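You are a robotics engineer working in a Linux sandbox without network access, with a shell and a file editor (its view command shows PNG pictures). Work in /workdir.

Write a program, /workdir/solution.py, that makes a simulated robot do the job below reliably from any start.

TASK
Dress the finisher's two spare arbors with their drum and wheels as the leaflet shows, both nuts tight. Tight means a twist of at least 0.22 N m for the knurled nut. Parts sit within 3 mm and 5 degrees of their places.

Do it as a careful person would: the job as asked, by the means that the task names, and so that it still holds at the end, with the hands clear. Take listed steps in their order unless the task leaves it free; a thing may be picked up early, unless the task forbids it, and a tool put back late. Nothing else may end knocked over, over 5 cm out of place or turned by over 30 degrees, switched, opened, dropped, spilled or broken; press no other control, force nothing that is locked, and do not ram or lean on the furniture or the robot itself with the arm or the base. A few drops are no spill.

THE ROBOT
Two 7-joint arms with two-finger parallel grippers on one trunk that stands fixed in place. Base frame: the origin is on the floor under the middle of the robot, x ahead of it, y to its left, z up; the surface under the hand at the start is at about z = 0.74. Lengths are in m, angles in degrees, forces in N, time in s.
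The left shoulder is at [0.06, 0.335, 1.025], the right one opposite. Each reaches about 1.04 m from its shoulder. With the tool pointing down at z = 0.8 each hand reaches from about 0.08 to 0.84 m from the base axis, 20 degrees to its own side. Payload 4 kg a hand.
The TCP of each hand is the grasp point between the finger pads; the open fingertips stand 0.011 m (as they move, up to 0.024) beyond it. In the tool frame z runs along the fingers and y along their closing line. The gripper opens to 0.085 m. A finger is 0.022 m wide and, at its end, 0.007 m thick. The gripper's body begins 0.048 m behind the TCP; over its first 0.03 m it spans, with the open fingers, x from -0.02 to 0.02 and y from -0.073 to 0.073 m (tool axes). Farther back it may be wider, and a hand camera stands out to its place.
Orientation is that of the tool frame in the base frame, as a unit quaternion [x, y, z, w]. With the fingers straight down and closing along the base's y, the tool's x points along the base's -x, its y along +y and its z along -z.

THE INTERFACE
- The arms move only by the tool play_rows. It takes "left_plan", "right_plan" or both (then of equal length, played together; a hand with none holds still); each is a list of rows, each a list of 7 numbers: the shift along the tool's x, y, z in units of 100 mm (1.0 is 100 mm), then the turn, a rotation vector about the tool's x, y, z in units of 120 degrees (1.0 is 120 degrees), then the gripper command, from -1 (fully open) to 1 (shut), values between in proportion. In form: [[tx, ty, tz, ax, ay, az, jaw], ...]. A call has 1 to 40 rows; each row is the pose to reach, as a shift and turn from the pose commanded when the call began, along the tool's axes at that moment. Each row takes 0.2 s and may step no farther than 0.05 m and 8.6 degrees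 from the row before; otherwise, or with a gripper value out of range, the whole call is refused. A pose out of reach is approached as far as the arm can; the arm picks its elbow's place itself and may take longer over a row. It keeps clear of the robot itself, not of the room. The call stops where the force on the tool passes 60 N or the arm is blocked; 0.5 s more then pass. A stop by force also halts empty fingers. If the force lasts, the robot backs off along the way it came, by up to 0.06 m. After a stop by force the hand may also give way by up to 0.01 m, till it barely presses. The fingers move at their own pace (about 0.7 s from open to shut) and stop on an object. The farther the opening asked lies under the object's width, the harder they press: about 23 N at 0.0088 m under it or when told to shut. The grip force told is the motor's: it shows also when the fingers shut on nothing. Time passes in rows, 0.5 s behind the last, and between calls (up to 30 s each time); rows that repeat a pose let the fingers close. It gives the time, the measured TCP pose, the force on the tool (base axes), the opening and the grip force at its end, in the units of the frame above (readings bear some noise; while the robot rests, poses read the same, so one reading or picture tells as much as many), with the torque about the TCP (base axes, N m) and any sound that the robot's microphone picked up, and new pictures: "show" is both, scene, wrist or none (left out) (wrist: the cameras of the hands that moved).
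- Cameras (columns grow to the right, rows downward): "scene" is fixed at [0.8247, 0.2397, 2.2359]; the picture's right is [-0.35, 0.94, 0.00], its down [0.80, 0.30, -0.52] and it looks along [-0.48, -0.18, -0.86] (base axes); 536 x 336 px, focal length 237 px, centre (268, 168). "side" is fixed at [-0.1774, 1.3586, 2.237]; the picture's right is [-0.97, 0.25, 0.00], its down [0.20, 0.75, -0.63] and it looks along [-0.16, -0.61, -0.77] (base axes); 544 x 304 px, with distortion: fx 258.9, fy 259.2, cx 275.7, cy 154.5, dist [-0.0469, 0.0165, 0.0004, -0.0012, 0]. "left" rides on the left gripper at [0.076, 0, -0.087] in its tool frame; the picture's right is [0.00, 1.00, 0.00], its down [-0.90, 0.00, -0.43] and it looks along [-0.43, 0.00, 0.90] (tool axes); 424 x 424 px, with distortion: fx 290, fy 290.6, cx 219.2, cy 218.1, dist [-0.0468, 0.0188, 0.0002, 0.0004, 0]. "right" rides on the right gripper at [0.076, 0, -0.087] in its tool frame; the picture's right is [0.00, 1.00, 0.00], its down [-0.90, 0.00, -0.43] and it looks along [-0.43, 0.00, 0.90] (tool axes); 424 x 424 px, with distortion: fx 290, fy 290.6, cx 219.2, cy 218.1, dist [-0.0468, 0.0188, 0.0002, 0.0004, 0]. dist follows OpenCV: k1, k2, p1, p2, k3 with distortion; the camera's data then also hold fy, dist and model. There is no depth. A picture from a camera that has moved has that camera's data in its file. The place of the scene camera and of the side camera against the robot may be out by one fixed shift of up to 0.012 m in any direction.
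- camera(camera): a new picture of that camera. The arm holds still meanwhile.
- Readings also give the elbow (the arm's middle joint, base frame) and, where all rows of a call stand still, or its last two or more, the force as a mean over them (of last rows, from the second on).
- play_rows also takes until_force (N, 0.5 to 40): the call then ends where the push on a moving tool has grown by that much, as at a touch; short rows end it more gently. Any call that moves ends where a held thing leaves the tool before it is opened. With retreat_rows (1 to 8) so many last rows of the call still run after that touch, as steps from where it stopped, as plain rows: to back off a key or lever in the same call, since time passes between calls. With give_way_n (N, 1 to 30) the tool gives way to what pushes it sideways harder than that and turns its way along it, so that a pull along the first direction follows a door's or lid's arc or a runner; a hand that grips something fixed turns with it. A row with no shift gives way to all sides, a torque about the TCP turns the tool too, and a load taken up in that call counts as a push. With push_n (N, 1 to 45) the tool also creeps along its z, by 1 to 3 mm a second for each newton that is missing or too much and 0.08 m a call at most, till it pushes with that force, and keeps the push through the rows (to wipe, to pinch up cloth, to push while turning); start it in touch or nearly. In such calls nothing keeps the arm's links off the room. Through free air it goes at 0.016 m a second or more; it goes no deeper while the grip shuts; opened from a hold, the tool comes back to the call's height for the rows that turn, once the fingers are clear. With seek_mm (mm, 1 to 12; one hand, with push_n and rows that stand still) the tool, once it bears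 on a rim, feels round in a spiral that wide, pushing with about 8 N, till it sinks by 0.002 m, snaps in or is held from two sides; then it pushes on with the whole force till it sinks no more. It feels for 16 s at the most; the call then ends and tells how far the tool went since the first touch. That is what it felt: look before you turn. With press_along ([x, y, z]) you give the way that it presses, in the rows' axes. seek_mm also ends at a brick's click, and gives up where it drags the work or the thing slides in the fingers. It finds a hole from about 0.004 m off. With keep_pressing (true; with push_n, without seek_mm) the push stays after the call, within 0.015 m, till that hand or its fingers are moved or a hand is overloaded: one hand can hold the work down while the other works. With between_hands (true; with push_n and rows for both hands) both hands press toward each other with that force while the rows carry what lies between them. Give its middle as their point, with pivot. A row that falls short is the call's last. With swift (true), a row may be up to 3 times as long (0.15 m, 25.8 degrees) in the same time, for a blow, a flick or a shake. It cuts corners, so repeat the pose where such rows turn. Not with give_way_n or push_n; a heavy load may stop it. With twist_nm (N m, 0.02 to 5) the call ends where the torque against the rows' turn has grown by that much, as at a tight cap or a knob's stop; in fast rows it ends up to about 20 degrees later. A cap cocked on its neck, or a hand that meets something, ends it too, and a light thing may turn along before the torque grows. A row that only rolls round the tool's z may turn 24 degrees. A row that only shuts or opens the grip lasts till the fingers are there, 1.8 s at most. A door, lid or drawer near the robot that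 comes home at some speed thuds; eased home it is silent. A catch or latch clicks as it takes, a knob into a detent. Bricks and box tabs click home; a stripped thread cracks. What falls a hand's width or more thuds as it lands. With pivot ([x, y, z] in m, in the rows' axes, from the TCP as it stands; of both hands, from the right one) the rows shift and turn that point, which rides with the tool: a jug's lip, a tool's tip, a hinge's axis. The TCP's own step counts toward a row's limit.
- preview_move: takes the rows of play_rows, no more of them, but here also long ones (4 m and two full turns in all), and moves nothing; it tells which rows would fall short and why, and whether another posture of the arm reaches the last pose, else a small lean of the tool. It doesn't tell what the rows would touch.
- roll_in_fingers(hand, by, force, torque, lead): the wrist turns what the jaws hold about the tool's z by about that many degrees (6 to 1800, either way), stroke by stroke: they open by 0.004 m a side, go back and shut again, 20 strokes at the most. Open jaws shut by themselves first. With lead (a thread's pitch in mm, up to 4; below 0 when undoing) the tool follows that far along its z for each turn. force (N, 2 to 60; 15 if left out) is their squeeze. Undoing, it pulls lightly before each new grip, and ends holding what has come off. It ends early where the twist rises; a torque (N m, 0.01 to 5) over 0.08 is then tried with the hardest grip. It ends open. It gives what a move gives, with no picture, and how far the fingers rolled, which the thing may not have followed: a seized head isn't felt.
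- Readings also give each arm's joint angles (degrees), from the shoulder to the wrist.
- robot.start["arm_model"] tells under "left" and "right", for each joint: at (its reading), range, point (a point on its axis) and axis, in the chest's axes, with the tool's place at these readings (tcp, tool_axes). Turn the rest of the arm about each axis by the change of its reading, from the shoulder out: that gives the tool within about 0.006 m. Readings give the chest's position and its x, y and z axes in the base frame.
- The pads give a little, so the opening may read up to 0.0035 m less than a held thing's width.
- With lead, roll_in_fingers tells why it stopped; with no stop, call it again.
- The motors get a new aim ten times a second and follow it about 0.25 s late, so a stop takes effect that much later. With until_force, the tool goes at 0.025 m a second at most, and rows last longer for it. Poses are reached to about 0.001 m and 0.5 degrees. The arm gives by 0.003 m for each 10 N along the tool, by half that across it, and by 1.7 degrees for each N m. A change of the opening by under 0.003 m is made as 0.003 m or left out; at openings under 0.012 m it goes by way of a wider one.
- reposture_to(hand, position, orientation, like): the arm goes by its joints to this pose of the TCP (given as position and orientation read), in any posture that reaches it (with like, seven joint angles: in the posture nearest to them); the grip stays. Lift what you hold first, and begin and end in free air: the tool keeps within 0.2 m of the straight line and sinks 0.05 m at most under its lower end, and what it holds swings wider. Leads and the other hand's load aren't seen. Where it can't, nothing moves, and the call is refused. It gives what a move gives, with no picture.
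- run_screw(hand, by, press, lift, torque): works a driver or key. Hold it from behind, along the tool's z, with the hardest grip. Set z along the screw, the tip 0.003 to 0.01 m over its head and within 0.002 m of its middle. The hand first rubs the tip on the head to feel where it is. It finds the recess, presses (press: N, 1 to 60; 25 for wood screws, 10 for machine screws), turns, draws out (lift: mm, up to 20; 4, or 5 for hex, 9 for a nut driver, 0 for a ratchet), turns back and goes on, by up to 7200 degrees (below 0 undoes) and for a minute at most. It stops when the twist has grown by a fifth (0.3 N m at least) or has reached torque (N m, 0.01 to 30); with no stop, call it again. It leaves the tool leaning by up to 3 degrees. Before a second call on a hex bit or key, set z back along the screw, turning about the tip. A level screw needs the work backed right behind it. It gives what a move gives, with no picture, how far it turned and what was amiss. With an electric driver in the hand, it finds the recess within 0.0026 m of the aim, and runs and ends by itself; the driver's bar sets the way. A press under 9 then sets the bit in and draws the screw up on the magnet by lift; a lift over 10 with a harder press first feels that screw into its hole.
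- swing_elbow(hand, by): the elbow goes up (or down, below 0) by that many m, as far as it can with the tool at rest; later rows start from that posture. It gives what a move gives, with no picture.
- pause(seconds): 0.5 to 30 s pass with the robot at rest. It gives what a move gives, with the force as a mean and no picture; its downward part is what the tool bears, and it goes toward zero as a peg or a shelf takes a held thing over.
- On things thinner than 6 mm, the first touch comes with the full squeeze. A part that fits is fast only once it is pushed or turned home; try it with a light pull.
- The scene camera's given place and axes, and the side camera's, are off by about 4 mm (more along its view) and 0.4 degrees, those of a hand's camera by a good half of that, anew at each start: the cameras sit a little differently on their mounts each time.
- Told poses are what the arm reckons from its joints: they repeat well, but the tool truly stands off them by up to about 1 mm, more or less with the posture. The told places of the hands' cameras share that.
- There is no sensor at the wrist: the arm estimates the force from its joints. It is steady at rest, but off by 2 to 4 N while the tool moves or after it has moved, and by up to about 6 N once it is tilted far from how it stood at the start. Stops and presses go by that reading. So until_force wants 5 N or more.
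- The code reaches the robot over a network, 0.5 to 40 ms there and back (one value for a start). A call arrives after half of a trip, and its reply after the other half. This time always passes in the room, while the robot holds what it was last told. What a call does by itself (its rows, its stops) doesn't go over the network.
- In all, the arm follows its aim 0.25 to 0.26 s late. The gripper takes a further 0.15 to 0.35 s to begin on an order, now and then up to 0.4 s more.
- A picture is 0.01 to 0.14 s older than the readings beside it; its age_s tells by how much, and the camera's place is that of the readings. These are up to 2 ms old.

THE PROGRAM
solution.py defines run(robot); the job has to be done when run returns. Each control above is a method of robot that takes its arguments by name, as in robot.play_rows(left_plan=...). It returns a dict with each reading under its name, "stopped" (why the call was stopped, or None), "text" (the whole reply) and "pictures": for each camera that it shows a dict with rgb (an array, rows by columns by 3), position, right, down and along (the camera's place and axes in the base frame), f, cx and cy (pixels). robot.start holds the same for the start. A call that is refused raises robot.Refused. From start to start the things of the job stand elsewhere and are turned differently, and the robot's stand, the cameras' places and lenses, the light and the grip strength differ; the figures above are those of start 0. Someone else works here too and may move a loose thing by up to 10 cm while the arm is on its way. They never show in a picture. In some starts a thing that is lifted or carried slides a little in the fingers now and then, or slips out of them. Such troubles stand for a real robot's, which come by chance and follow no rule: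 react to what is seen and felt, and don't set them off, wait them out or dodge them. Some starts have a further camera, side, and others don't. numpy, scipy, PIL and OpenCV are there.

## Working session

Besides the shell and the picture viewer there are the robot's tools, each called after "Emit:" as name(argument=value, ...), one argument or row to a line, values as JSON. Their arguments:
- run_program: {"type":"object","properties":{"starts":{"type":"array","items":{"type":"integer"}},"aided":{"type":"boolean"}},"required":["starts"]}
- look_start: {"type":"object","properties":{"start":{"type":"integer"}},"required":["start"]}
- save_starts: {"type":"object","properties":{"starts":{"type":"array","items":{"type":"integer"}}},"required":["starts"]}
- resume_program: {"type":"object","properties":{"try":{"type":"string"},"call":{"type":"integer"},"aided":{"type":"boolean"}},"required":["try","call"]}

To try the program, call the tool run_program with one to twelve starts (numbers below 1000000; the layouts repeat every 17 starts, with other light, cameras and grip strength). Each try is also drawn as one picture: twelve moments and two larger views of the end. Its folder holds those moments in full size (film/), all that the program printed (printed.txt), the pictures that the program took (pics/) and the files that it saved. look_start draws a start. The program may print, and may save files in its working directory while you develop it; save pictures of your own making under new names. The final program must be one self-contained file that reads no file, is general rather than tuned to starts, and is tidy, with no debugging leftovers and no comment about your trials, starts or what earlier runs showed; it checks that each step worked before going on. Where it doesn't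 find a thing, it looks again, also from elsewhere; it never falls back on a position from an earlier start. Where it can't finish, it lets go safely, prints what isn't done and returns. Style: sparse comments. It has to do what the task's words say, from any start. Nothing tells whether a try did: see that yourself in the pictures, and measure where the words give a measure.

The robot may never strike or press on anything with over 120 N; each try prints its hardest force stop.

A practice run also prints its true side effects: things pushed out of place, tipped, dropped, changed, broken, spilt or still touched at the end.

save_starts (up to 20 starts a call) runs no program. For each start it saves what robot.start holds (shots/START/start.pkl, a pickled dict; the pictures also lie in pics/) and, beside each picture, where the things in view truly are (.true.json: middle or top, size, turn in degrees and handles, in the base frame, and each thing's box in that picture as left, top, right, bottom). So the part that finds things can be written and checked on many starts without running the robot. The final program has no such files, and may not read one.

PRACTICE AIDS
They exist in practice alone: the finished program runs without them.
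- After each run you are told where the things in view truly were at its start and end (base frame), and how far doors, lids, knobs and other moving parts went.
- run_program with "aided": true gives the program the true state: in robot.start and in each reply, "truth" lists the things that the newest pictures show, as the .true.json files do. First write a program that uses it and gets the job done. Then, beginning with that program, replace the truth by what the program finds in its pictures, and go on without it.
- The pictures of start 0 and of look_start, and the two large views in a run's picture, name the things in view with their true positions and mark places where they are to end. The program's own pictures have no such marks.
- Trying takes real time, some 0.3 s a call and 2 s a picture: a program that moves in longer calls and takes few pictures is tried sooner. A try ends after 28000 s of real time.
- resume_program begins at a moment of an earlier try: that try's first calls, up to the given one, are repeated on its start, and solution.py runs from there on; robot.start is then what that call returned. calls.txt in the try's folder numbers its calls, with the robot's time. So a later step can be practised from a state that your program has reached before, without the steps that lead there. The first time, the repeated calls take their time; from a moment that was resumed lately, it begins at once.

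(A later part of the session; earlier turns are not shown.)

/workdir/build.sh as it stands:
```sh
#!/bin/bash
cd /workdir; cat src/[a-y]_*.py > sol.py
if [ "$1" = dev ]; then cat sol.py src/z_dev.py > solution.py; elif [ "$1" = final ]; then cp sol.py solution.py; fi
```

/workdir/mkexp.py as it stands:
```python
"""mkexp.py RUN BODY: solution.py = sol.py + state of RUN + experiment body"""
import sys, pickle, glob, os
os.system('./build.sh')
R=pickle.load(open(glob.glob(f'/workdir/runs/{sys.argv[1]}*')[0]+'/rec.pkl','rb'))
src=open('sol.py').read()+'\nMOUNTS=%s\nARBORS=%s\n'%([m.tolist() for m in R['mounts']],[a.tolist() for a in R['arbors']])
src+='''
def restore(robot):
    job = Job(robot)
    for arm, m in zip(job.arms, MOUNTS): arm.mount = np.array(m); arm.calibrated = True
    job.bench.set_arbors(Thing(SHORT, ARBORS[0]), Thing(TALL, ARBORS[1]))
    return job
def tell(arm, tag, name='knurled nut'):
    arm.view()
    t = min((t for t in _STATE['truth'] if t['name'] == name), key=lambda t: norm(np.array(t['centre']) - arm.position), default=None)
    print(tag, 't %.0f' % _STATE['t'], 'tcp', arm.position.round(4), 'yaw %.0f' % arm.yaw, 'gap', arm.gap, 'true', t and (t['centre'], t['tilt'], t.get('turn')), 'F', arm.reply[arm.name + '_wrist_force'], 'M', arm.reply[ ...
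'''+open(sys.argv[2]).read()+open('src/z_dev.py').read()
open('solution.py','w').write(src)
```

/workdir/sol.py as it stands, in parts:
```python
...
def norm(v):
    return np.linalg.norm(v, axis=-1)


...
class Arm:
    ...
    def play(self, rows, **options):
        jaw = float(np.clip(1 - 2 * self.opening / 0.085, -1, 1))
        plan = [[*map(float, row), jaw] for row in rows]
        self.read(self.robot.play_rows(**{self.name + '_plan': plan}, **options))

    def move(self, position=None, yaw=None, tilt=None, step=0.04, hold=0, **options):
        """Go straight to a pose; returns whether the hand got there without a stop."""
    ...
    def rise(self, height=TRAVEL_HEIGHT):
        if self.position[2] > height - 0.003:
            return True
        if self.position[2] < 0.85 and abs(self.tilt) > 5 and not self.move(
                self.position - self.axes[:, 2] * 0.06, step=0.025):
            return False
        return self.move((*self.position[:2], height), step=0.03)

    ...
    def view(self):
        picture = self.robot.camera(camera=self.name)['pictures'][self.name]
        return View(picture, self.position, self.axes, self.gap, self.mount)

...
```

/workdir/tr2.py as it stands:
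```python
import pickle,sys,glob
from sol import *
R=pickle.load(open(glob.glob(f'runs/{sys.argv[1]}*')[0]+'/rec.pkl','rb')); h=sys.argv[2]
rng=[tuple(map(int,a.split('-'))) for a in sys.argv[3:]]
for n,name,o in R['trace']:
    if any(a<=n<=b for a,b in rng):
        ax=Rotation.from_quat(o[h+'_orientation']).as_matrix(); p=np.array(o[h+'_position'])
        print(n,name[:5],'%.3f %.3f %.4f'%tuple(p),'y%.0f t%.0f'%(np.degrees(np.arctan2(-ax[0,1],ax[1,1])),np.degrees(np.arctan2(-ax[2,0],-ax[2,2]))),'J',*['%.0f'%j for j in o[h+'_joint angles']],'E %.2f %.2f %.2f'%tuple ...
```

```bash
cd /workdir && grep -h -B1 -A0 "LOST" runs/01[2-9]*/log.txt | cut -c1-150 | head -60; cat > exp5.py <<'EOF'
def run(robot):
    job = restore(robot)
    arm = job.worker
    arm.opening = 0.0456
    def say(tag):
        arm.view()
        t = min((t for t in _STATE['truth'] if t['name'] == 'steel flange'), key=lambda t: norm(np.array(t['centre']) - arm.position))
        print(tag, '%.1f' % _STATE['t'], ((np.array(t['centre']) - arm.position) * 1000).round(1), t['tilt'], t['yaw'], arm.gap, arm.squeeze, arm.stopped[:40])
    say('start')
    arm.rise()
    say('up')
    a = arm.position.copy(); b = np.array([0.555, -0.166, 0.96])
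    for k in (0.25, 0.5, 0.75, 1):
        arm.move(a + (b - a) * k, -140 - 40 * k, 0)
        say(k)
    for k in range(3):
        arm.play([[0] * 6] * 2)
        say('still')
EOF
python mkexp.py 029_start41 exp5.py
```

```text
  541 #303   ! play_rows stopped in row 4 (left hand): the held thing left the tool; the commanded pose is now the measured one {}
  541 #303 LOST stopped in row 4 (left hand): the held thing left the tool; the commanded pose is now the measured one [0.6838 0.0349 0.8743]
--
   82 #46 ! play the held thing left the tool; the commanded pose is now the  
   83 #47 LOST flange [0.6850 -0.0544 0.8837]
--
  300 #193 ! play the held thing left the tool; the commanded pose is now the  {'heard': 'thud'}
  301 #194 LOST brass spacer [0.5096 0.0784 0.9600]
--
  376 #247 ! play the held thing left the tool; the commanded pose is now the  {'heard': 'thud'}
  377 #248 LOST felt wheel [0.6927 -0.4130 0.9606]
--
  450 #295 ! play the held thing left the tool; the commanded pose is now the  {'heard': 'thud'}
  451 #296 LOST flange [0.3555 0.0101 0.9614]
--
  597 #397 ! play the held thing left the tool; the commanded pose is now the  {'heard': 'thud'}
  598 #398 LOST knurled nut [0.4110 -0.0026 0.9595]
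--
  621 #412 ! play the held thing left the tool; the commanded pose is now the  
  622 #413 LOST knurled nut [0.3801 -0.0015 0.9080]
--
  170 #100 ! play the held thing left the tool; the commanded pose is now the  {'heard': 'thud'}
  171 #101 LOST flange [0.7212 0.0763 0.9421]
--
  363 #214 ! play the held thing left the tool; the commanded pose is now the  {'heard': 'thud'}
  364 #215 LOST sanding sleeve [0.5474 -0.1916 0.8447]
--
  555 #349 ! play the held thing left the tool; the commanded pose is now the  {'heard': 'thud'}
  556 #350 LOST knurled nut [0.4180 -0.0317 0.9608]
--
  326 #197 ! play the held thing left the tool; the commanded pose is now the  
  326 #198 LOST brass spacer [0.7677 0.1919 0.8278]
--
  784 #444 ! play the held thing left the tool; the commanded pose is now the  
  785 #445 LOST knurled nut [0.6810 0.2071 0.8568]
--
  765 #438 ! play the held thing left the tool; the commanded pose is now the  {'heard': 'thud'}
  766 #439 LOST knurled nut [0.4208 -0.0318 0.8280]
--
  163 #95 ! play the held thing left the tool; the commanded pose is now the  
  164 #96 LOST flange [0.7389 -0.1432 0.8344]
--
  192 #116 ! play the held thing left the tool; the commanded pose is now the  
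  192 #116 LOST flange [0.4592 -0.2338 0.9604]
--
  216 #131 ! play the held thing left the tool; the commanded pose is now the  {'heard': 'thud'}
  217 #132 LOST flange [0.4555 -0.2066 0.9544]
--
  307 #194 ! play the held thing left the tool; the commanded pose is now the  {'heard': 'thud'}
  308 #195 LOST flange [0.5706 -0.1814 0.9594]
--
  221 #132 ! play the held thing left the tool; the commanded pose is now the  {'heard': 'thud'}
  222 #133 LOST sanding sleeve [0.5433 0.0386 0.9600]
--
  754 #421 ! play the held thing left the tool; the commanded pose is now the  
  755 #422 LOST knurled nut [0.6810 0.2192 0.9052]
```

Emit:
resume_program(
  try="029_start41",
  call=146,
  aided=true,
)

```text
start 41: the program ran to its end; ended at 262 s after 17 calls; force stops 0; side effects: arbor flange3 is still touched; picture: runs/031_start41/film.png
truly, at the start (base frame, m): steel flange middle [0.703, 0.085, 0.76], turned -100.0 degrees; rubber drum middle [0.474, -0.153, 0.765], turned 2.0 degrees; sanding sleeve middle [0.407, 0.091, 0.765], turned 160.0 degrees; steel flange middle [0.687, -0.004, 0.76], turned -100.0 degrees; steel flange middle [0.671, -0.092, 0.76], turned -100.0 degrees; brush wheel middle [0.504, -0.389, 0.757], turned -131.0 degrees; brass spacer middle [0.673, 0.159, 0.747], turned -79.0 degrees; felt wheel middle [0.731, -0.379, 0.756], turned 10.0 degrees; steel flange middle [0.655, -0.181, 0.76], turned -100.0 degrees; knurled nut middle [0.812, 0.188, 0.747], turned -67.0 degrees; knurled nut middle [0.572, 0.094, 0.747], turned 116.0 degrees; heel block middle [0.56, 0.32, 0.763], turned -90.0 degrees; brass keeper middle [0.7, 0.31, 0.759], turned -90.0 degrees
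truly, at the end (base frame, m): steel flange middle [0.703, 0.085, 0.76], turned -100.0 degrees; rubber drum middle [0.474, -0.153, 0.765], turned 2.0 degrees; sanding sleeve middle [0.407, 0.091, 0.765], turned 160.0 degrees; steel flange middle [0.555, -0.034, 0.78], turned -170.0 degrees; brush wheel middle [0.504, -0.389, 0.757], turned -131.0 degrees; felt wheel middle [0.731, -0.379, 0.756], turned 10.0 degrees; steel flange middle [0.554, -0.166, 0.944], turned -118.0 degrees; flange board middle [0.679, -0.048, 0.748], turned -100.0 degrees; leaflet middle [0.881, -0.086, 0.873], turned -94.0 degrees; heel block middle [0.56, 0.32, 0.763], turned -90.0 degrees
start 0.0 [ -0.2  -0.7 -16.7] 0 -78.0 0.058 44.1 
up 255.0 [ -1.2  -0.8 -16.9] 1 -78.0 0.058 44.0 
0.25 256.0 [ -0.4  -0.1 -16.2] 1 -88.0 0.058 43.5 
0.5 256.9 [ -0.5   0.1 -17.4] 1 -98.0 0.058 43.6 
0.75 258.1 [ -1.2  -0.1 -16.5] 0 -108.0 0.058 43.8 
1 259.1 [ -1.1   0.  -16.9] 0 -118.0 0.058 43.6 
still 260.0 [ -1.2   0.1 -16.6] 0 -118.0 0.058 43.8 
still 261.0 [ -1.2   0.2 -16.5] 0 -118.0 0.058 44.0 
still 262.0 [ -1.2   0.2 -16.5] 0 -118.0 0.058 43.8 
t 262 calls 17 cpu 1
```

```bash
cd /workdir && cat > exp5.py <<'EOF'
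def run(robot):
    job = restore(robot)
    arm = job.worker
    arm.opening = 0.0456
    def say(tag):
        arm.view()
        t = min((t for t in _STATE['truth'] if t['name'] == 'steel flange'), key=lambda t: norm(np.array(t['centre']) - arm.position))
        print(tag, '%.1f' % _STATE['t'], ((np.array(t['centre']) - arm.position) * 1000).round(1), t['tilt'], t['yaw'], arm.gap, arm.squeeze, arm.stopped[:40])
    arm.rise()
    a = arm.position.copy(); b = np.array([0.555, -0.166, 0.96])
    for k in range(3):
        arm.move(b, -180, 0)
        say('there')
        if arm.gap < 0.05: return
        arm.move(a, -140, 0)
        say('back')
        if arm.gap < 0.05: return
EOF
python mkexp.py 029_start41 exp5.py
```

```text
(no output)
```

Emit:
resume_program(
  try="029_start41",
  call=146,
  aided=true,
)

```text
start 41: the program ran to its end; ended at 266 s after 13 calls; force stops 0; side effects: arbor flange3 is still touched; picture: runs/032_start41/film.png
truly, at the start (base frame, m): steel flange middle [0.703, 0.085, 0.76], turned -100.0 degrees; rubber drum middle [0.474, -0.153, 0.765], turned 2.0 degrees; sanding sleeve middle [0.407, 0.091, 0.765], turned 160.0 degrees; steel flange middle [0.687, -0.004, 0.76], turned -100.0 degrees; steel flange middle [0.671, -0.092, 0.76], turned -100.0 degrees; brush wheel middle [0.504, -0.389, 0.757], turned -131.0 degrees; brass spacer middle [0.673, 0.159, 0.747], turned -79.0 degrees; felt wheel middle [0.731, -0.379, 0.756], turned 10.0 degrees; steel flange middle [0.655, -0.181, 0.76], turned -100.0 degrees; knurled nut middle [0.812, 0.188, 0.747], turned -67.0 degrees; knurled nut middle [0.572, 0.094, 0.747], turned 116.0 degrees; heel block middle [0.56, 0.32, 0.763], turned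 -90.0 degrees; brass keeper middle [0.7, 0.31, 0.759], turned -90.0 degrees
truly, at the end (base frame, m): steel flange middle [0.703, 0.085, 0.76], turned -100.0 degrees; rubber drum middle [0.474, -0.153, 0.765], turned 2.0 degrees; sanding sleeve middle [0.407, 0.091, 0.765], turned 160.0 degrees; steel flange middle [0.555, -0.034, 0.78], turned -170.0 degrees; brush wheel middle [0.504, -0.389, 0.757], turned -131.0 degrees; felt wheel middle [0.731, -0.379, 0.756], turned 10.0 degrees; steel flange middle [0.416, -0.035, 0.943], turned -78.0 degrees; flange board middle [0.679, -0.048, 0.748], turned -100.0 degrees; heel block middle [0.56, 0.32, 0.763], turned -90.0 degrees
there 256.6 [ -1.1   0.1 -16.6] 1 -118.0 0.058 44.2 
back 258.4 [ -1.2   0.4 -16.3] 0 -78.0 0.058 43.8 
there 260.2 [ -0.8   0.  -17.2] 0 -117.0 0.058 44.3 
back 262.0 [ -0.8  -0.3 -16.8] 0 -78.0 0.058 44.3 
there 263.8 [ -0.8   0.3 -16.5] 1 -118.0 0.058 43.7 
back 265.7 [ -0.6  -0.3 -16.4] 1 -78.0 0.058 43.8 
t 266 calls 13 cpu 1
```

```bash
cd /workdir; grep -v "track\|pregrasp\| load \|stroke" runs/029_start40/log.txt | cut -c1-210 | tail -62
```

```text
  341 #207 ! play the force on the tool passed its limit at 82 N (the readings 
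  343 #208 ! play None {'right hand out of reach, approached as f': 'row 4 (row 4: the arm would meet the other arm; short by 0.021 m and 4.0 degrees)'}
  343 #209 ! play None {'right hand out of reach, approached as f': 'row 1 (row 1: the arm would meet the other arm; short by 0.023 m and 4.0 degrees)'}
  344 #211 ! play None {'right hand out of reach, approached as f': 'row 1 (row 1: the arm would meet the other arm; short by 0.037 m and 7.0 degrees)'}
  345 #212 ! play None {'right hand out of reach, approached as f': 'row 1 (row 1: the arm would meet the other arm; short by 0.038 m and 7.0 degrees)'}
  346 #213 ! play None {'right hand out of reach, approached as f': 'row 1 (row 1: the arm would meet the other arm; short by 0.005 m and 0.0 degrees)'}
  346 #213 down 0.1362 [0.4556 -0.0839 0.8589]
  346 #214 ! play the arm was blocked (arm near the other arm); the commanded  
  346 #214 seek 0.0757 [0.4552 -0.0841 0.8587]
  348 #216 ! play None {'right hand out of reach, approached as f': 'row 1 (row 1: the arm would meet the other arm; short by 0.011 m and 2.0 degrees)'}
  349 #217 ! play the arm was blocked (arm near the other arm); the commanded  {'right hand out of reach, approached as f': 'row 1 (row 1: the arm would meet the other arm; short by 0.019 m and 4.0 degrees)'}
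  350 #219 ! play None {'right hand out of reach, approached as f': 'row 1 (row 1: the arm would meet the other arm; short by 0.033 m and 6.0 degrees)'}
  350 #220 ! play None {'right hand out of reach, approached as f': 'row 1 (row 1: the arm would meet the other arm; short by 0.033 m and 6.0 degrees)'}
  351 #221 ! play None {'right hand out of reach, approached as f': 'row 1 (row 1: the arm would meet the other arm; short by 0.005 m and 0.0 degrees)'}
  351 #221 down 0.1377 [0.4683 -0.0779 0.8780]
  352 #222 ! play the arm was blocked (arm near the other arm); the commanded  
  352 #222 seek 0.0926 [0.4684 -0.0777 0.8758]
  354 #224 ! play None {'right hand out of reach, approached as f': 'row 1 (row 1: the arm would meet the other arm; short by 0.025 m and 5.0 degrees)'}
  354 #225 ! play None {'right hand out of reach, approached as f': 'row 1 (row 1: the arm would meet the other arm; short by 0.02 m and 4.0 degrees)'}
  355 #227 ! play None {'right hand out of reach, approached as f': 'row 1 (row 1: the arm would meet the other arm; short by 0.034 m and 6.0 degrees)'}
  356 #228 ! play None {'right hand out of reach, approached as f': 'row 1 (row 1: the arm would meet the other arm; short by 0.034 m and 6.0 degrees)'}
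  357 #229 ! play None {'right hand out of reach, approached as f': 'row 1 (row 1: the arm would meet the other arm; short by 0.005 m and 0.0 degrees)'}
  357 #229 down 0.1371 [0.4680 -0.0775 0.8771]
  357 #230 ! play the arm was blocked (arm near the other arm); the commanded  {'right hand out of reach, approached as f': "row 1 (row 1: the arm would meet the robot's body; short by 0.0 m and 0.0 degrees)"}
  357 #230 seek 0.094 [0.4680 -0.0775 0.8771]
  358 #231 put down [0.3850 -0.1150 0.7400] 0 1 1.04
  359 #232 ! play the arm was blocked (arm near the other arm); the commanded  
  360 #233 ! play the arm was blocked (arm near the other arm); the commanded  
  360 #234 ! play the arm was blocked (arm near the other arm); the commanded  
  361 #235 ! play the arm was blocked (arm near the other arm); the commanded  
  362 #237 ! play the arm was blocked (arm near the other arm); the commanded  
  363 #238 ! play the arm was blocked (arm near the other arm); the commanded  
  365 #240 ! play None {'heard': 'thud'}
  366 #241 ! play the arm was blocked (arm near the other arm); the commanded  
  366 #241 fetch rubber drum [0.3850 -0.1150 0.7400] 0 right -146 0 0.0545
  366 #242 ! play None {'left hand out of reach, approached as fa': 'row 1 (row 1: the arm would meet the other arm; short by 0.02 m and 0.0 degrees)'}
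  367 #243 ! play the arm was blocked (arm near the other arm); the commanded  
  368 #244 ! play the arm was blocked (arm near the other arm); the commanded  
  368 #244 fetch rubber drum [0.3850 -0.1150 0.7400] 0 right -176 0 0.0543
  368 #245 ! play None {'left hand out of reach, approached as fa': 'row 1 (row 1: the arm would meet the other arm; short by 0.02 m and 3.0 degrees)'}
  373 #250 ! play None {'left hand out of reach, approached as fa': 'row 1 (row 1: the arm would meet the other arm; short by 0.018 m and 2.0 degrees)'}
  376 #252 ! play the arm was blocked (upper arm on the other arm); the comman 
  376 #254 ! play the arm was blocked (hand on the other arm); the commanded p 
  376 #255 coarse [0.2046 -0.2416 0.7650] 90 0.41
  381 #256 ! play the arm was blocked (hand on the other arm); the commanded p 
  383 #258 ! play the arm was blocked (hand on the other arm); the commanded p 
  383 #259 hunt rubber drum [0.1828 -0.2477 0.7650] 90 0.39 err -247.8 -351.4 0.0 tilt 90
  383 #259 fetch rubber drum [0.1828 -0.2477 0.7650] 90 left 112 12 1
  389 #260 ! play the arm was blocked (arm near the other arm); the commanded  
  390 #261 ! play the arm was blocked (arm near the other arm); the commanded  
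  390 #262 ! play None {'left hand out of reach, approached as fa': 'row 1 (row 1: the arm would meet the other arm; short by 0.026 m and 0.0 degrees)'}
  395 #265 ! play the arm was blocked (hand on the other arm); the commanded p {'left hand out of reach, approached as fa': 'row 5 (row 5: the arm would meet the other arm; short by 0.0 m and 8.0 degrees)'}
  395 #265 fetch rubber drum [0.1828 -0.2477 0.7650] 90 left 112 12 0.9
  413 #278 coarse [0.1897 -0.4424 0.7650] 90 0.5
  420 #280 ! play None {'left hand out of reach, approached as fa': 'row 1 (row 1: the arm would meet the other arm; short by 0.006 m and 7.0 degrees)'}
  421 #282 ! play None {'left hand out of reach, approached as fa': 'row 3 (row 3: the arm would meet the other arm; short by 0.004 m and 6.0 degrees)'}
  421 #283 hunt rubber drum None err -247.8 -351.4 0.0 tilt 90
  423 #284 ! play None {'left hand out of reach, approached as fa': 'row 1 (row 1: the arm would meet the other arm; short by 0.006 m and 1.0 degrees)'}
  424 #286 ! play the arm was blocked (hand on the other arm); the commanded p 
  424 #288 REFUSED play_rows row 1 steps farther than a row can; nothing moved
  424 #289 REFUSED play_rows row 1 steps farther than a row can; nothing moved
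  424 #289 Traceback (most recent call last): |   File "solution.py", line 1437, in run |     try: _run(_Robot(robot)) |          ~~~~^^^^^^^^^^^^^^^ |   File "solution.py", line 1378, in run |     job.finish()
```

```bash
cd /workdir && grep -v "track\|pregrasp\| load \|stroke\| down \| on " runs/029_start38/log.txt | cut -c1-200 | tail -62
```

```text
  516 #276 ! play None {'left hand out of reach, approached as fa': 'row 6 (row 6: the arm would meet the other arm; short by 0.003 m and 7.0 degrees)'}
  524 #278 ! play None {'left hand out of reach, approached as fa': 'row 13 (row 13: the arm would meet the other arm; short by 0.011 m and 2.0 degrees)'}
  524 #278 fetch sanding sleeve [0.3695 -0.1772 0.7679] 90 right -111 25 0.0513
  562 #304 hunt sanding sleeve [0.4445 0.1604 0.7400] 0 0.82 err 0.5 -0.6 -0.2 tilt 0
  562 #304 fetch sanding sleeve [0.4445 0.1604 0.7400] 0 right -128 0 0.0793
  599 #326 fetch brush wheel [0.5033 -0.2428 0.7400] 0 right -168 0 0.045
  638 #350 fetch brass spacer [0.6543 0.2775 0.7400] 0 left 124 0 0.0144
  671 #368 FAULT brass spacer [0.4 -0.1] 0.09 -58
  672 #369 LOST brass spacer [0.4196 -0.1299 0.8296]
  689 #380 hunt brass spacer [0.4058 -0.1612 0.7400] 0 0.96 err 0.8 -0.2 0.0 tilt 0
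  689 #380 fetch brass spacer [0.4058 -0.1612 0.7400] 0 right -153 0 0.0416
  727 #404 fetch felt wheel [0.6779 -0.3491 0.7400] 0 right -181 0 0.1255
  753 #421 FAULT felt wheel [0.4 -0.1] 0.12 -30
  754 #422 LOST felt wheel [0.3854 -0.0656 0.8591]
  760 #428 hunt felt wheel [0.4152 -0.0603 0.7400] 0 0.99 err 1.2 -0.3 0.0 tilt 0
  760 #428 fetch felt wheel [0.4152 -0.0603 0.7400] 0 right -142 0 0.0381
  798 #451 fetch flange [0.7306 -0.1636 0.7560] 0 right -166 0 0.0107
  833 #476 fetch flange [0.3500 0.0800 0.7400] 0 right -125 0 0.0433
  867 #500 fetch knurled nut [0.4597 0.0433 0.7400] 0 right -147 0 0.0161
  891 #516 ! play None {'heard': 'thud'}
  893 #517 FAULT knurled nut [0.4 0.0] 0.12 -58
  894 #518 LOST knurled nut [0.4199 0.0396 0.8602]
  901 #524 hunt knurled nut [0.4129 0.0631 0.7400] 0 0.8
  901 #524 fetch knurled nut [0.4129 0.0631 0.7400] 0 right -132 0 0.0453
 1008 #552 roll 900 -0.03 0.0508
 1012 #555 ! play None {'right hand out of reach, approached as f': 'row 5 (row 5: joint 7 at its end (1 is at the shoulder); short by 0.0 m and 5.0 degrees)'}
 1013 #557 ! play None {'right hand out of reach, approached as f': 'row 1 (row 1: joint 7 at its end (1 is at the shoulder); short by 0.0 m and 7.0 degrees)'}
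 1013 #558 turn over
 1014 #559 ! play None {'right hand out of reach, approached as f': 'row 1 (row 1: joint 6, 7 at its end (1 is at the shoulder); short by 0.018 m and 0.0 degre'}
 1016 #560 ! play None {'right hand out of reach, approached as f': 'row 2 (row 2: joint 6, 7 at its end (1 is at the shoulder); short by 0.021 m and 0.0 degre'}
 1016 #560 fetch knurled nut [0.5539 0.0167 0.8427] 1 right -145 0 0.0058
 1016 #561 ! play None {'right hand out of reach, approached as f': 'row 1 (row 1: joint 6, 7 at its end (1 is at the shoulder); short by 0.01 m and 0.0 degree'}
 1019 #564 ! play None {'right hand out of reach, approached as f': 'row 1 (row 1: joint 6, 7 at its end (1 is at the shoulder); short by 0.002 m and 8.0 degre'}
 1134 #595 roll 900 0.13 0.048
 1138 #598 ! play None {'right hand out of reach, approached as f': 'row 5 (row 5: joint 7 at its end (1 is at the shoulder); short by 0.002 m and 4.0 degrees)'}
 1139 #600 ! play None {'right hand out of reach, approached as f': 'row 1 (row 1: joint 7 at its end (1 is at the shoulder); short by 0.0 m and 7.0 degrees)'}
 1139 #601 turn over
 1140 #602 ! play None {'right hand out of reach, approached as f': 'row 1 (row 1: joint 6, 7 at its end (1 is at the shoulder); short by 0.012 m and 0.0 degre'}
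 1141 #603 ! play None {'right hand out of reach, approached as f': 'row 2 (row 2: joint 6, 7 at its end (1 is at the shoulder); short by 0.01 m and 0.0 degree'}
 1141 #603 fetch knurled nut [0.5543 0.0154 0.8430] 1 right -145 0 0.0059
 1144 #606 ! play None {'right hand out of reach, approached as f': 'row 1 (row 1: joint 6, 7 at its end (1 is at the shoulder); short by 0.001 m and 8.0 degre'}
 1259 #636 roll 900 0.11 0.05
 1263 #639 ! play None {'right hand out of reach, approached as f': 'row 5 (row 5: joint 7 at its end (1 is at the shoulder); short by 0.001 m and 4.0 degrees)'}
 1264 #641 ! play None {'right hand out of reach, approached as f': 'row 1 (row 1: joint 7 at its end (1 is at the shoulder); short by 0.0 m and 7.0 degrees)'}
 1264 #642 turn over
 1265 #643 ! play None {'right hand out of reach, approached as f': 'row 2 (row 2: joint 6, 7 at its end (1 is at the shoulder); short by 0.024 m and 0.0 degre'}
 1268 #646 ! play None {'right hand out of reach, approached as f': 'row 1 (row 1: joint 6, 7 at its end (1 is at the shoulder); short by 0.007 m and 8.0 degre'}
 1317 #672 coarse [0.4127 0.0773 0.7568] 90 0.65
 1336 #678 hunt knurled nut [0.4124 0.0771 0.7568] 90 0.65 err 0.5 -0.4 0.8 tilt 90
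 1336 #678 fetch knurled nut [0.4124 0.0771 0.7568] 90 left 134 25 0.0119
 1377 #700 fetch knurled nut [0.4200 -0.0650 0.7400] 0 right -143 0 0.023
 1574 #774 ! roll the twist at the wrist rose to the torque asked for 
 1574 #774 roll 310 -0.09 0.0508
 1585 #780 ! play the torque grew by the amount asked; the commanded pose is n 
 1585 #780 last 0.0316 29.9 0.37
 1596 #786 fetch knurled nut [0.7402 0.2406 0.7400] 0 left 172 0 0.0296
 1630 #806 fetch knurled nut [0.4200 -0.0300 0.7400] 0 right -140 0 0.0198
 1674 #826 seek 0.0034 [0.5553 -0.1162 0.8839]
 1841 #880 ! roll the twist at the wrist rose to the torque asked for 
 1841 #880 roll 294 0.04 0.0508
 1850 #886 ! play the torque grew by the amount asked; the commanded pose is n 
 1850 #886 last 0.0316 30.2 0.07
```

```bash
cd /workdir && python tr2.py 029_start38 right 550-566 | cut -c1-130; grep -n "#55[0-9]\|#56[0-9]" runs/029_start38/log.txt | cut -c1-120 | grep -v '!' ; grep -v "track\|pregrasp\| load \|stroke" runs/029_start40/log.txt | cut -c1-170 | sed -n 8,32p; python tr2.py 029_start40 left 172-200 | cut -c1-110 | awk 'NR%3==0'
```

```text
550 play_ 0.556 0.016 0.8681 y-145 t-0 J 48 50 29 66 -24 69 15 E 0.28 -0.09 1.29 g 0.034 33.8 F -2.3 -0.6 1.1
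551 play_ 0.556 0.016 0.8681 y-145 t-0 J 48 50 29 66 -24 69 15 E 0.28 -0.09 1.29 g 0.034 34.0 F -2.2 -0.5 1.1
552 roll_ 0.555 0.017 0.8671 y35 t-1 J 52 52 38 65 -30 72 -161 E 0.27 -0.07 1.28 g 0.0508 0.0 F -2.3 -1.6 -1.0
553 play_ 0.555 0.017 0.8671 y35 t-1 J 52 52 38 65 -30 72 -161 E 0.27 -0.07 1.28 g 0.048 0.1 F -2.2 -1.6 -1.0
554 play_ 0.554 0.017 0.9135 y35 t-1 J 52 50 39 61 -29 78 -162 E 0.27 -0.08 1.29 g 0.048 0.2 F -1.2 2.2 -2.3
555 play_ 0.555 0.016 0.9135 y2 t-0 J 63 74 102 63 -82 108 -175 E 0.26 0.03 1.13 g 0.048 0.0 F -1.2 0.1 -0.1
557 play_ 0.555 0.016 0.9136 y2 t-0 J 62 78 110 63 -88 113 -175 E 0.27 0.03 1.11 g 0.048 0.0 F -2.2 -0.1 0.2
559 play_ 0.554 0.017 0.9194 y2 t-0 J 62 79 112 62 -90 115 -175 E 0.27 0.03 1.10 g 0.048 0.0 F 0.2 -0.6 0.4
560 play_ 0.552 0.015 0.9389 y3 t-0 J 61 77 114 61 -91 117 -175 E 0.27 0.02 1.11 g 0.0508 0.0 F -1.3 -0.2 1.2
561 play_ 0.552 0.014 0.9508 y3 t-0 J 61 76 114 60 -90 118 -176 E 0.27 0.02 1.12 g 0.0508 0.0 F -0.5 2.3 1.0
562 play_ 0.552 0.012 0.9601 y3 t-0 J 61 75 114 59 -89 118 -175 E 0.27 0.02 1.13 g 0.0508 0.0 F -1.7 1.0 0.3
563 swing 0.551 0.013 0.9599 y3 t-0 J 61 75 114 59 -89 118 -176 E 0.27 0.02 1.13 g 0.0508 0.0 F -1.2 -0.3 0.2
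564 play_ 0.551 0.013 0.9599 y3 t-0 J 61 75 114 59 -89 118 -176 E 0.27 0.02 1.13 g 0.0508 0.1 F -1.3 -0.3 0.2
565 repos 0.420 -0.340 1.0399 y-150 t-0 J 7 8 10 99 -2 73 34 E 0.12 -0.33 1.44 g 0.0508 0.0 F -0.8 -0.8 1.0
566 play_ 0.554 0.017 0.9578 y-144 t0 J 34 45 -2 56 2 80 -1 E 0.31 -0.17 1.32 g 0.0508 0.0 F -1.1 -1.5 -0.3
125: 1008 #552 roll 900 -0.03 0.0508
128: 1013 #558 on knurled nut 0.76 [-1.4 0.5 0.7] 0.5 err -1.1 -0.4 0.6 tilt 180
129: 1013 #558 turn over
132: 1016 #560 fetch knurled nut [0.5539 0.0167 0.8427] 1 right -145 0 0.0058
135: 1034 #568 track 0.7 [0.8 0.1 0.0]
  135 #83 on flange 0.87 [0.6030 -0.0312 -0.7249] 0.3 err 0.8 0.1 -0.7 tilt 0
  135 #83 fetch flange [0.7118 0.0089 0.7560] 0 left 143 -12 0.0114
  172 #104 put down [0.3500 0.0050 0.7400] 50 -12 1.04
  184 #112 fetch flange [0.7110 -0.0820 0.7560] 0 right -159 0 0.0107
  211 #130 down 0.0005 [0.5553 -0.1655 0.8261]
  221 #136 on flange 0.89 [0.6 -0.2 -1.8] 0.3 err -0.1 -0.2 -1.8 tilt 0
  221 #136 fetch rubber drum [0.4654 -0.0349 0.7400] 0 right -143 0 0.0216
  246 #153 FAULT rubber drum [0.4 0.1] 0.08 -52
  247 #154 LOST rubber drum [0.4189 0.1091 0.8196]
  254 #161 coarse [0.3698 0.0495 0.7650] 90 0.51
  273 #167 hunt rubber drum [0.3695 0.0498 0.7650] 90 0.46 err -0.4 0.3 0.0 tilt 90
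  273 #167 fetch rubber drum [0.4138 0.0267 0.7650] 90 left 158 25 0.0132
  299 #179 put down [0.3850 -0.1150 0.7400] 90 -55 1.039
  314 #189 ! play None {'left hand out of reach, approached as fa': 'row 2 (row 2: the arm would meet the other arm; short by 0.015 m and 0.0 degrees)'}
  315 #190 ! play None {'left hand out of reach, approached as fa': 'row 1 (row 1: the arm would meet the other arm; short by 0.02 m and 0.0 degrees)'}
  319 #194 hunt rubber drum [0.3807 -0.1174 0.7400] 0 0.9
  319 #194 fetch rubber drum [0.3807 -0.1174 0.7400] 0 right -146 0 0.0559
  324 #195 ! play None {'left hand out of reach, approached as fa': 'row 1 (row 1: the arm would meet the other arm; short by 0.019 m and 0.0 degrees)'}
  339 #205 ! play the force on the tool passed its limit at 80 N (the readings 
  340 #206 ! play the force on the tool passed its limit at 78 N (the readings 
  341 #207 ! play the force on the tool passed its limit at 82 N (the readings 
  343 #208 ! play None {'right hand out of reach, approached as f': 'row 4 (row 4: the arm would meet the other arm; short by 0.021 m and 4.0 degrees)'}
  343 #209 ! play None {'right hand out of reach, approached as f': 'row 1 (row 1: the arm would meet the other arm; short by 0.023 m and 4.0 degrees)'}
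  344 #211 ! play None {'right hand out of reach, approached as f': 'row 1 (row 1: the arm would meet the other arm; short by 0.037 m and 7.0 degrees)'}
  345 #212 ! play None {'right hand out of reach, approached as f': 'row 1 (row 1: the arm would meet the other arm; short by 0.038 m and 7.0 degrees)'}
174 play_ 0.400 0.035 0.7781 y158 t25 J 59 61 45 79 -39 83 15 E 0.26 0.02 1.23 g 0.066 0.1 F -0.5 0.2 0.7
178 play_ 0.423 0.026 0.8327 y158 t25 J 57 59 46 70 -37 92 11 E 0.26 0.03 1.24 g 0.0456 15.3 F 0.6 1.6 -1.9
181 play_ 0.423 0.026 0.9608 y158 t-0 J 60 28 30 89 -15 67 -4 E 0.17 0.16 1.40 g 0.0456 15.8 F -0.1 0.4 -0.7
184 play_ 0.376 -0.122 0.8396 y-144 t-55 J 93 64 28 69 26 74 -123 E 0.05 -0.05 1.21 g 0.0456 15.5 F -1.9 0.6 -
188 play_ 0.374 -0.122 0.7796 y-144 t-55 J 92 70 27 68 25 71 -127 E 0.05 -0.07 1.16 g 0.0644 0.0 F -1.1 1.5 1.
191 play_ 0.357 -0.135 0.7934 y-144 t-55 J 94 70 27 66 25 75 -126 E 0.04 -0.07 1.17 g 0.0644 0.0 F -2.1 1.4 -0
196 play_ 0.356 -0.135 0.7943 y-144 t-55 J 94 70 27 66 25 75 -126 E 0.04 -0.06 1.17 g 0.0644 0.1 F -0.9 1.2 -0
200 play_ 0.356 -0.135 0.7943 y-144 t-55 J 94 70 27 66 25 75 -126 E 0.04 -0.06 1.17 g 0.0644 0.0 F -0.9 1.2 -0
```

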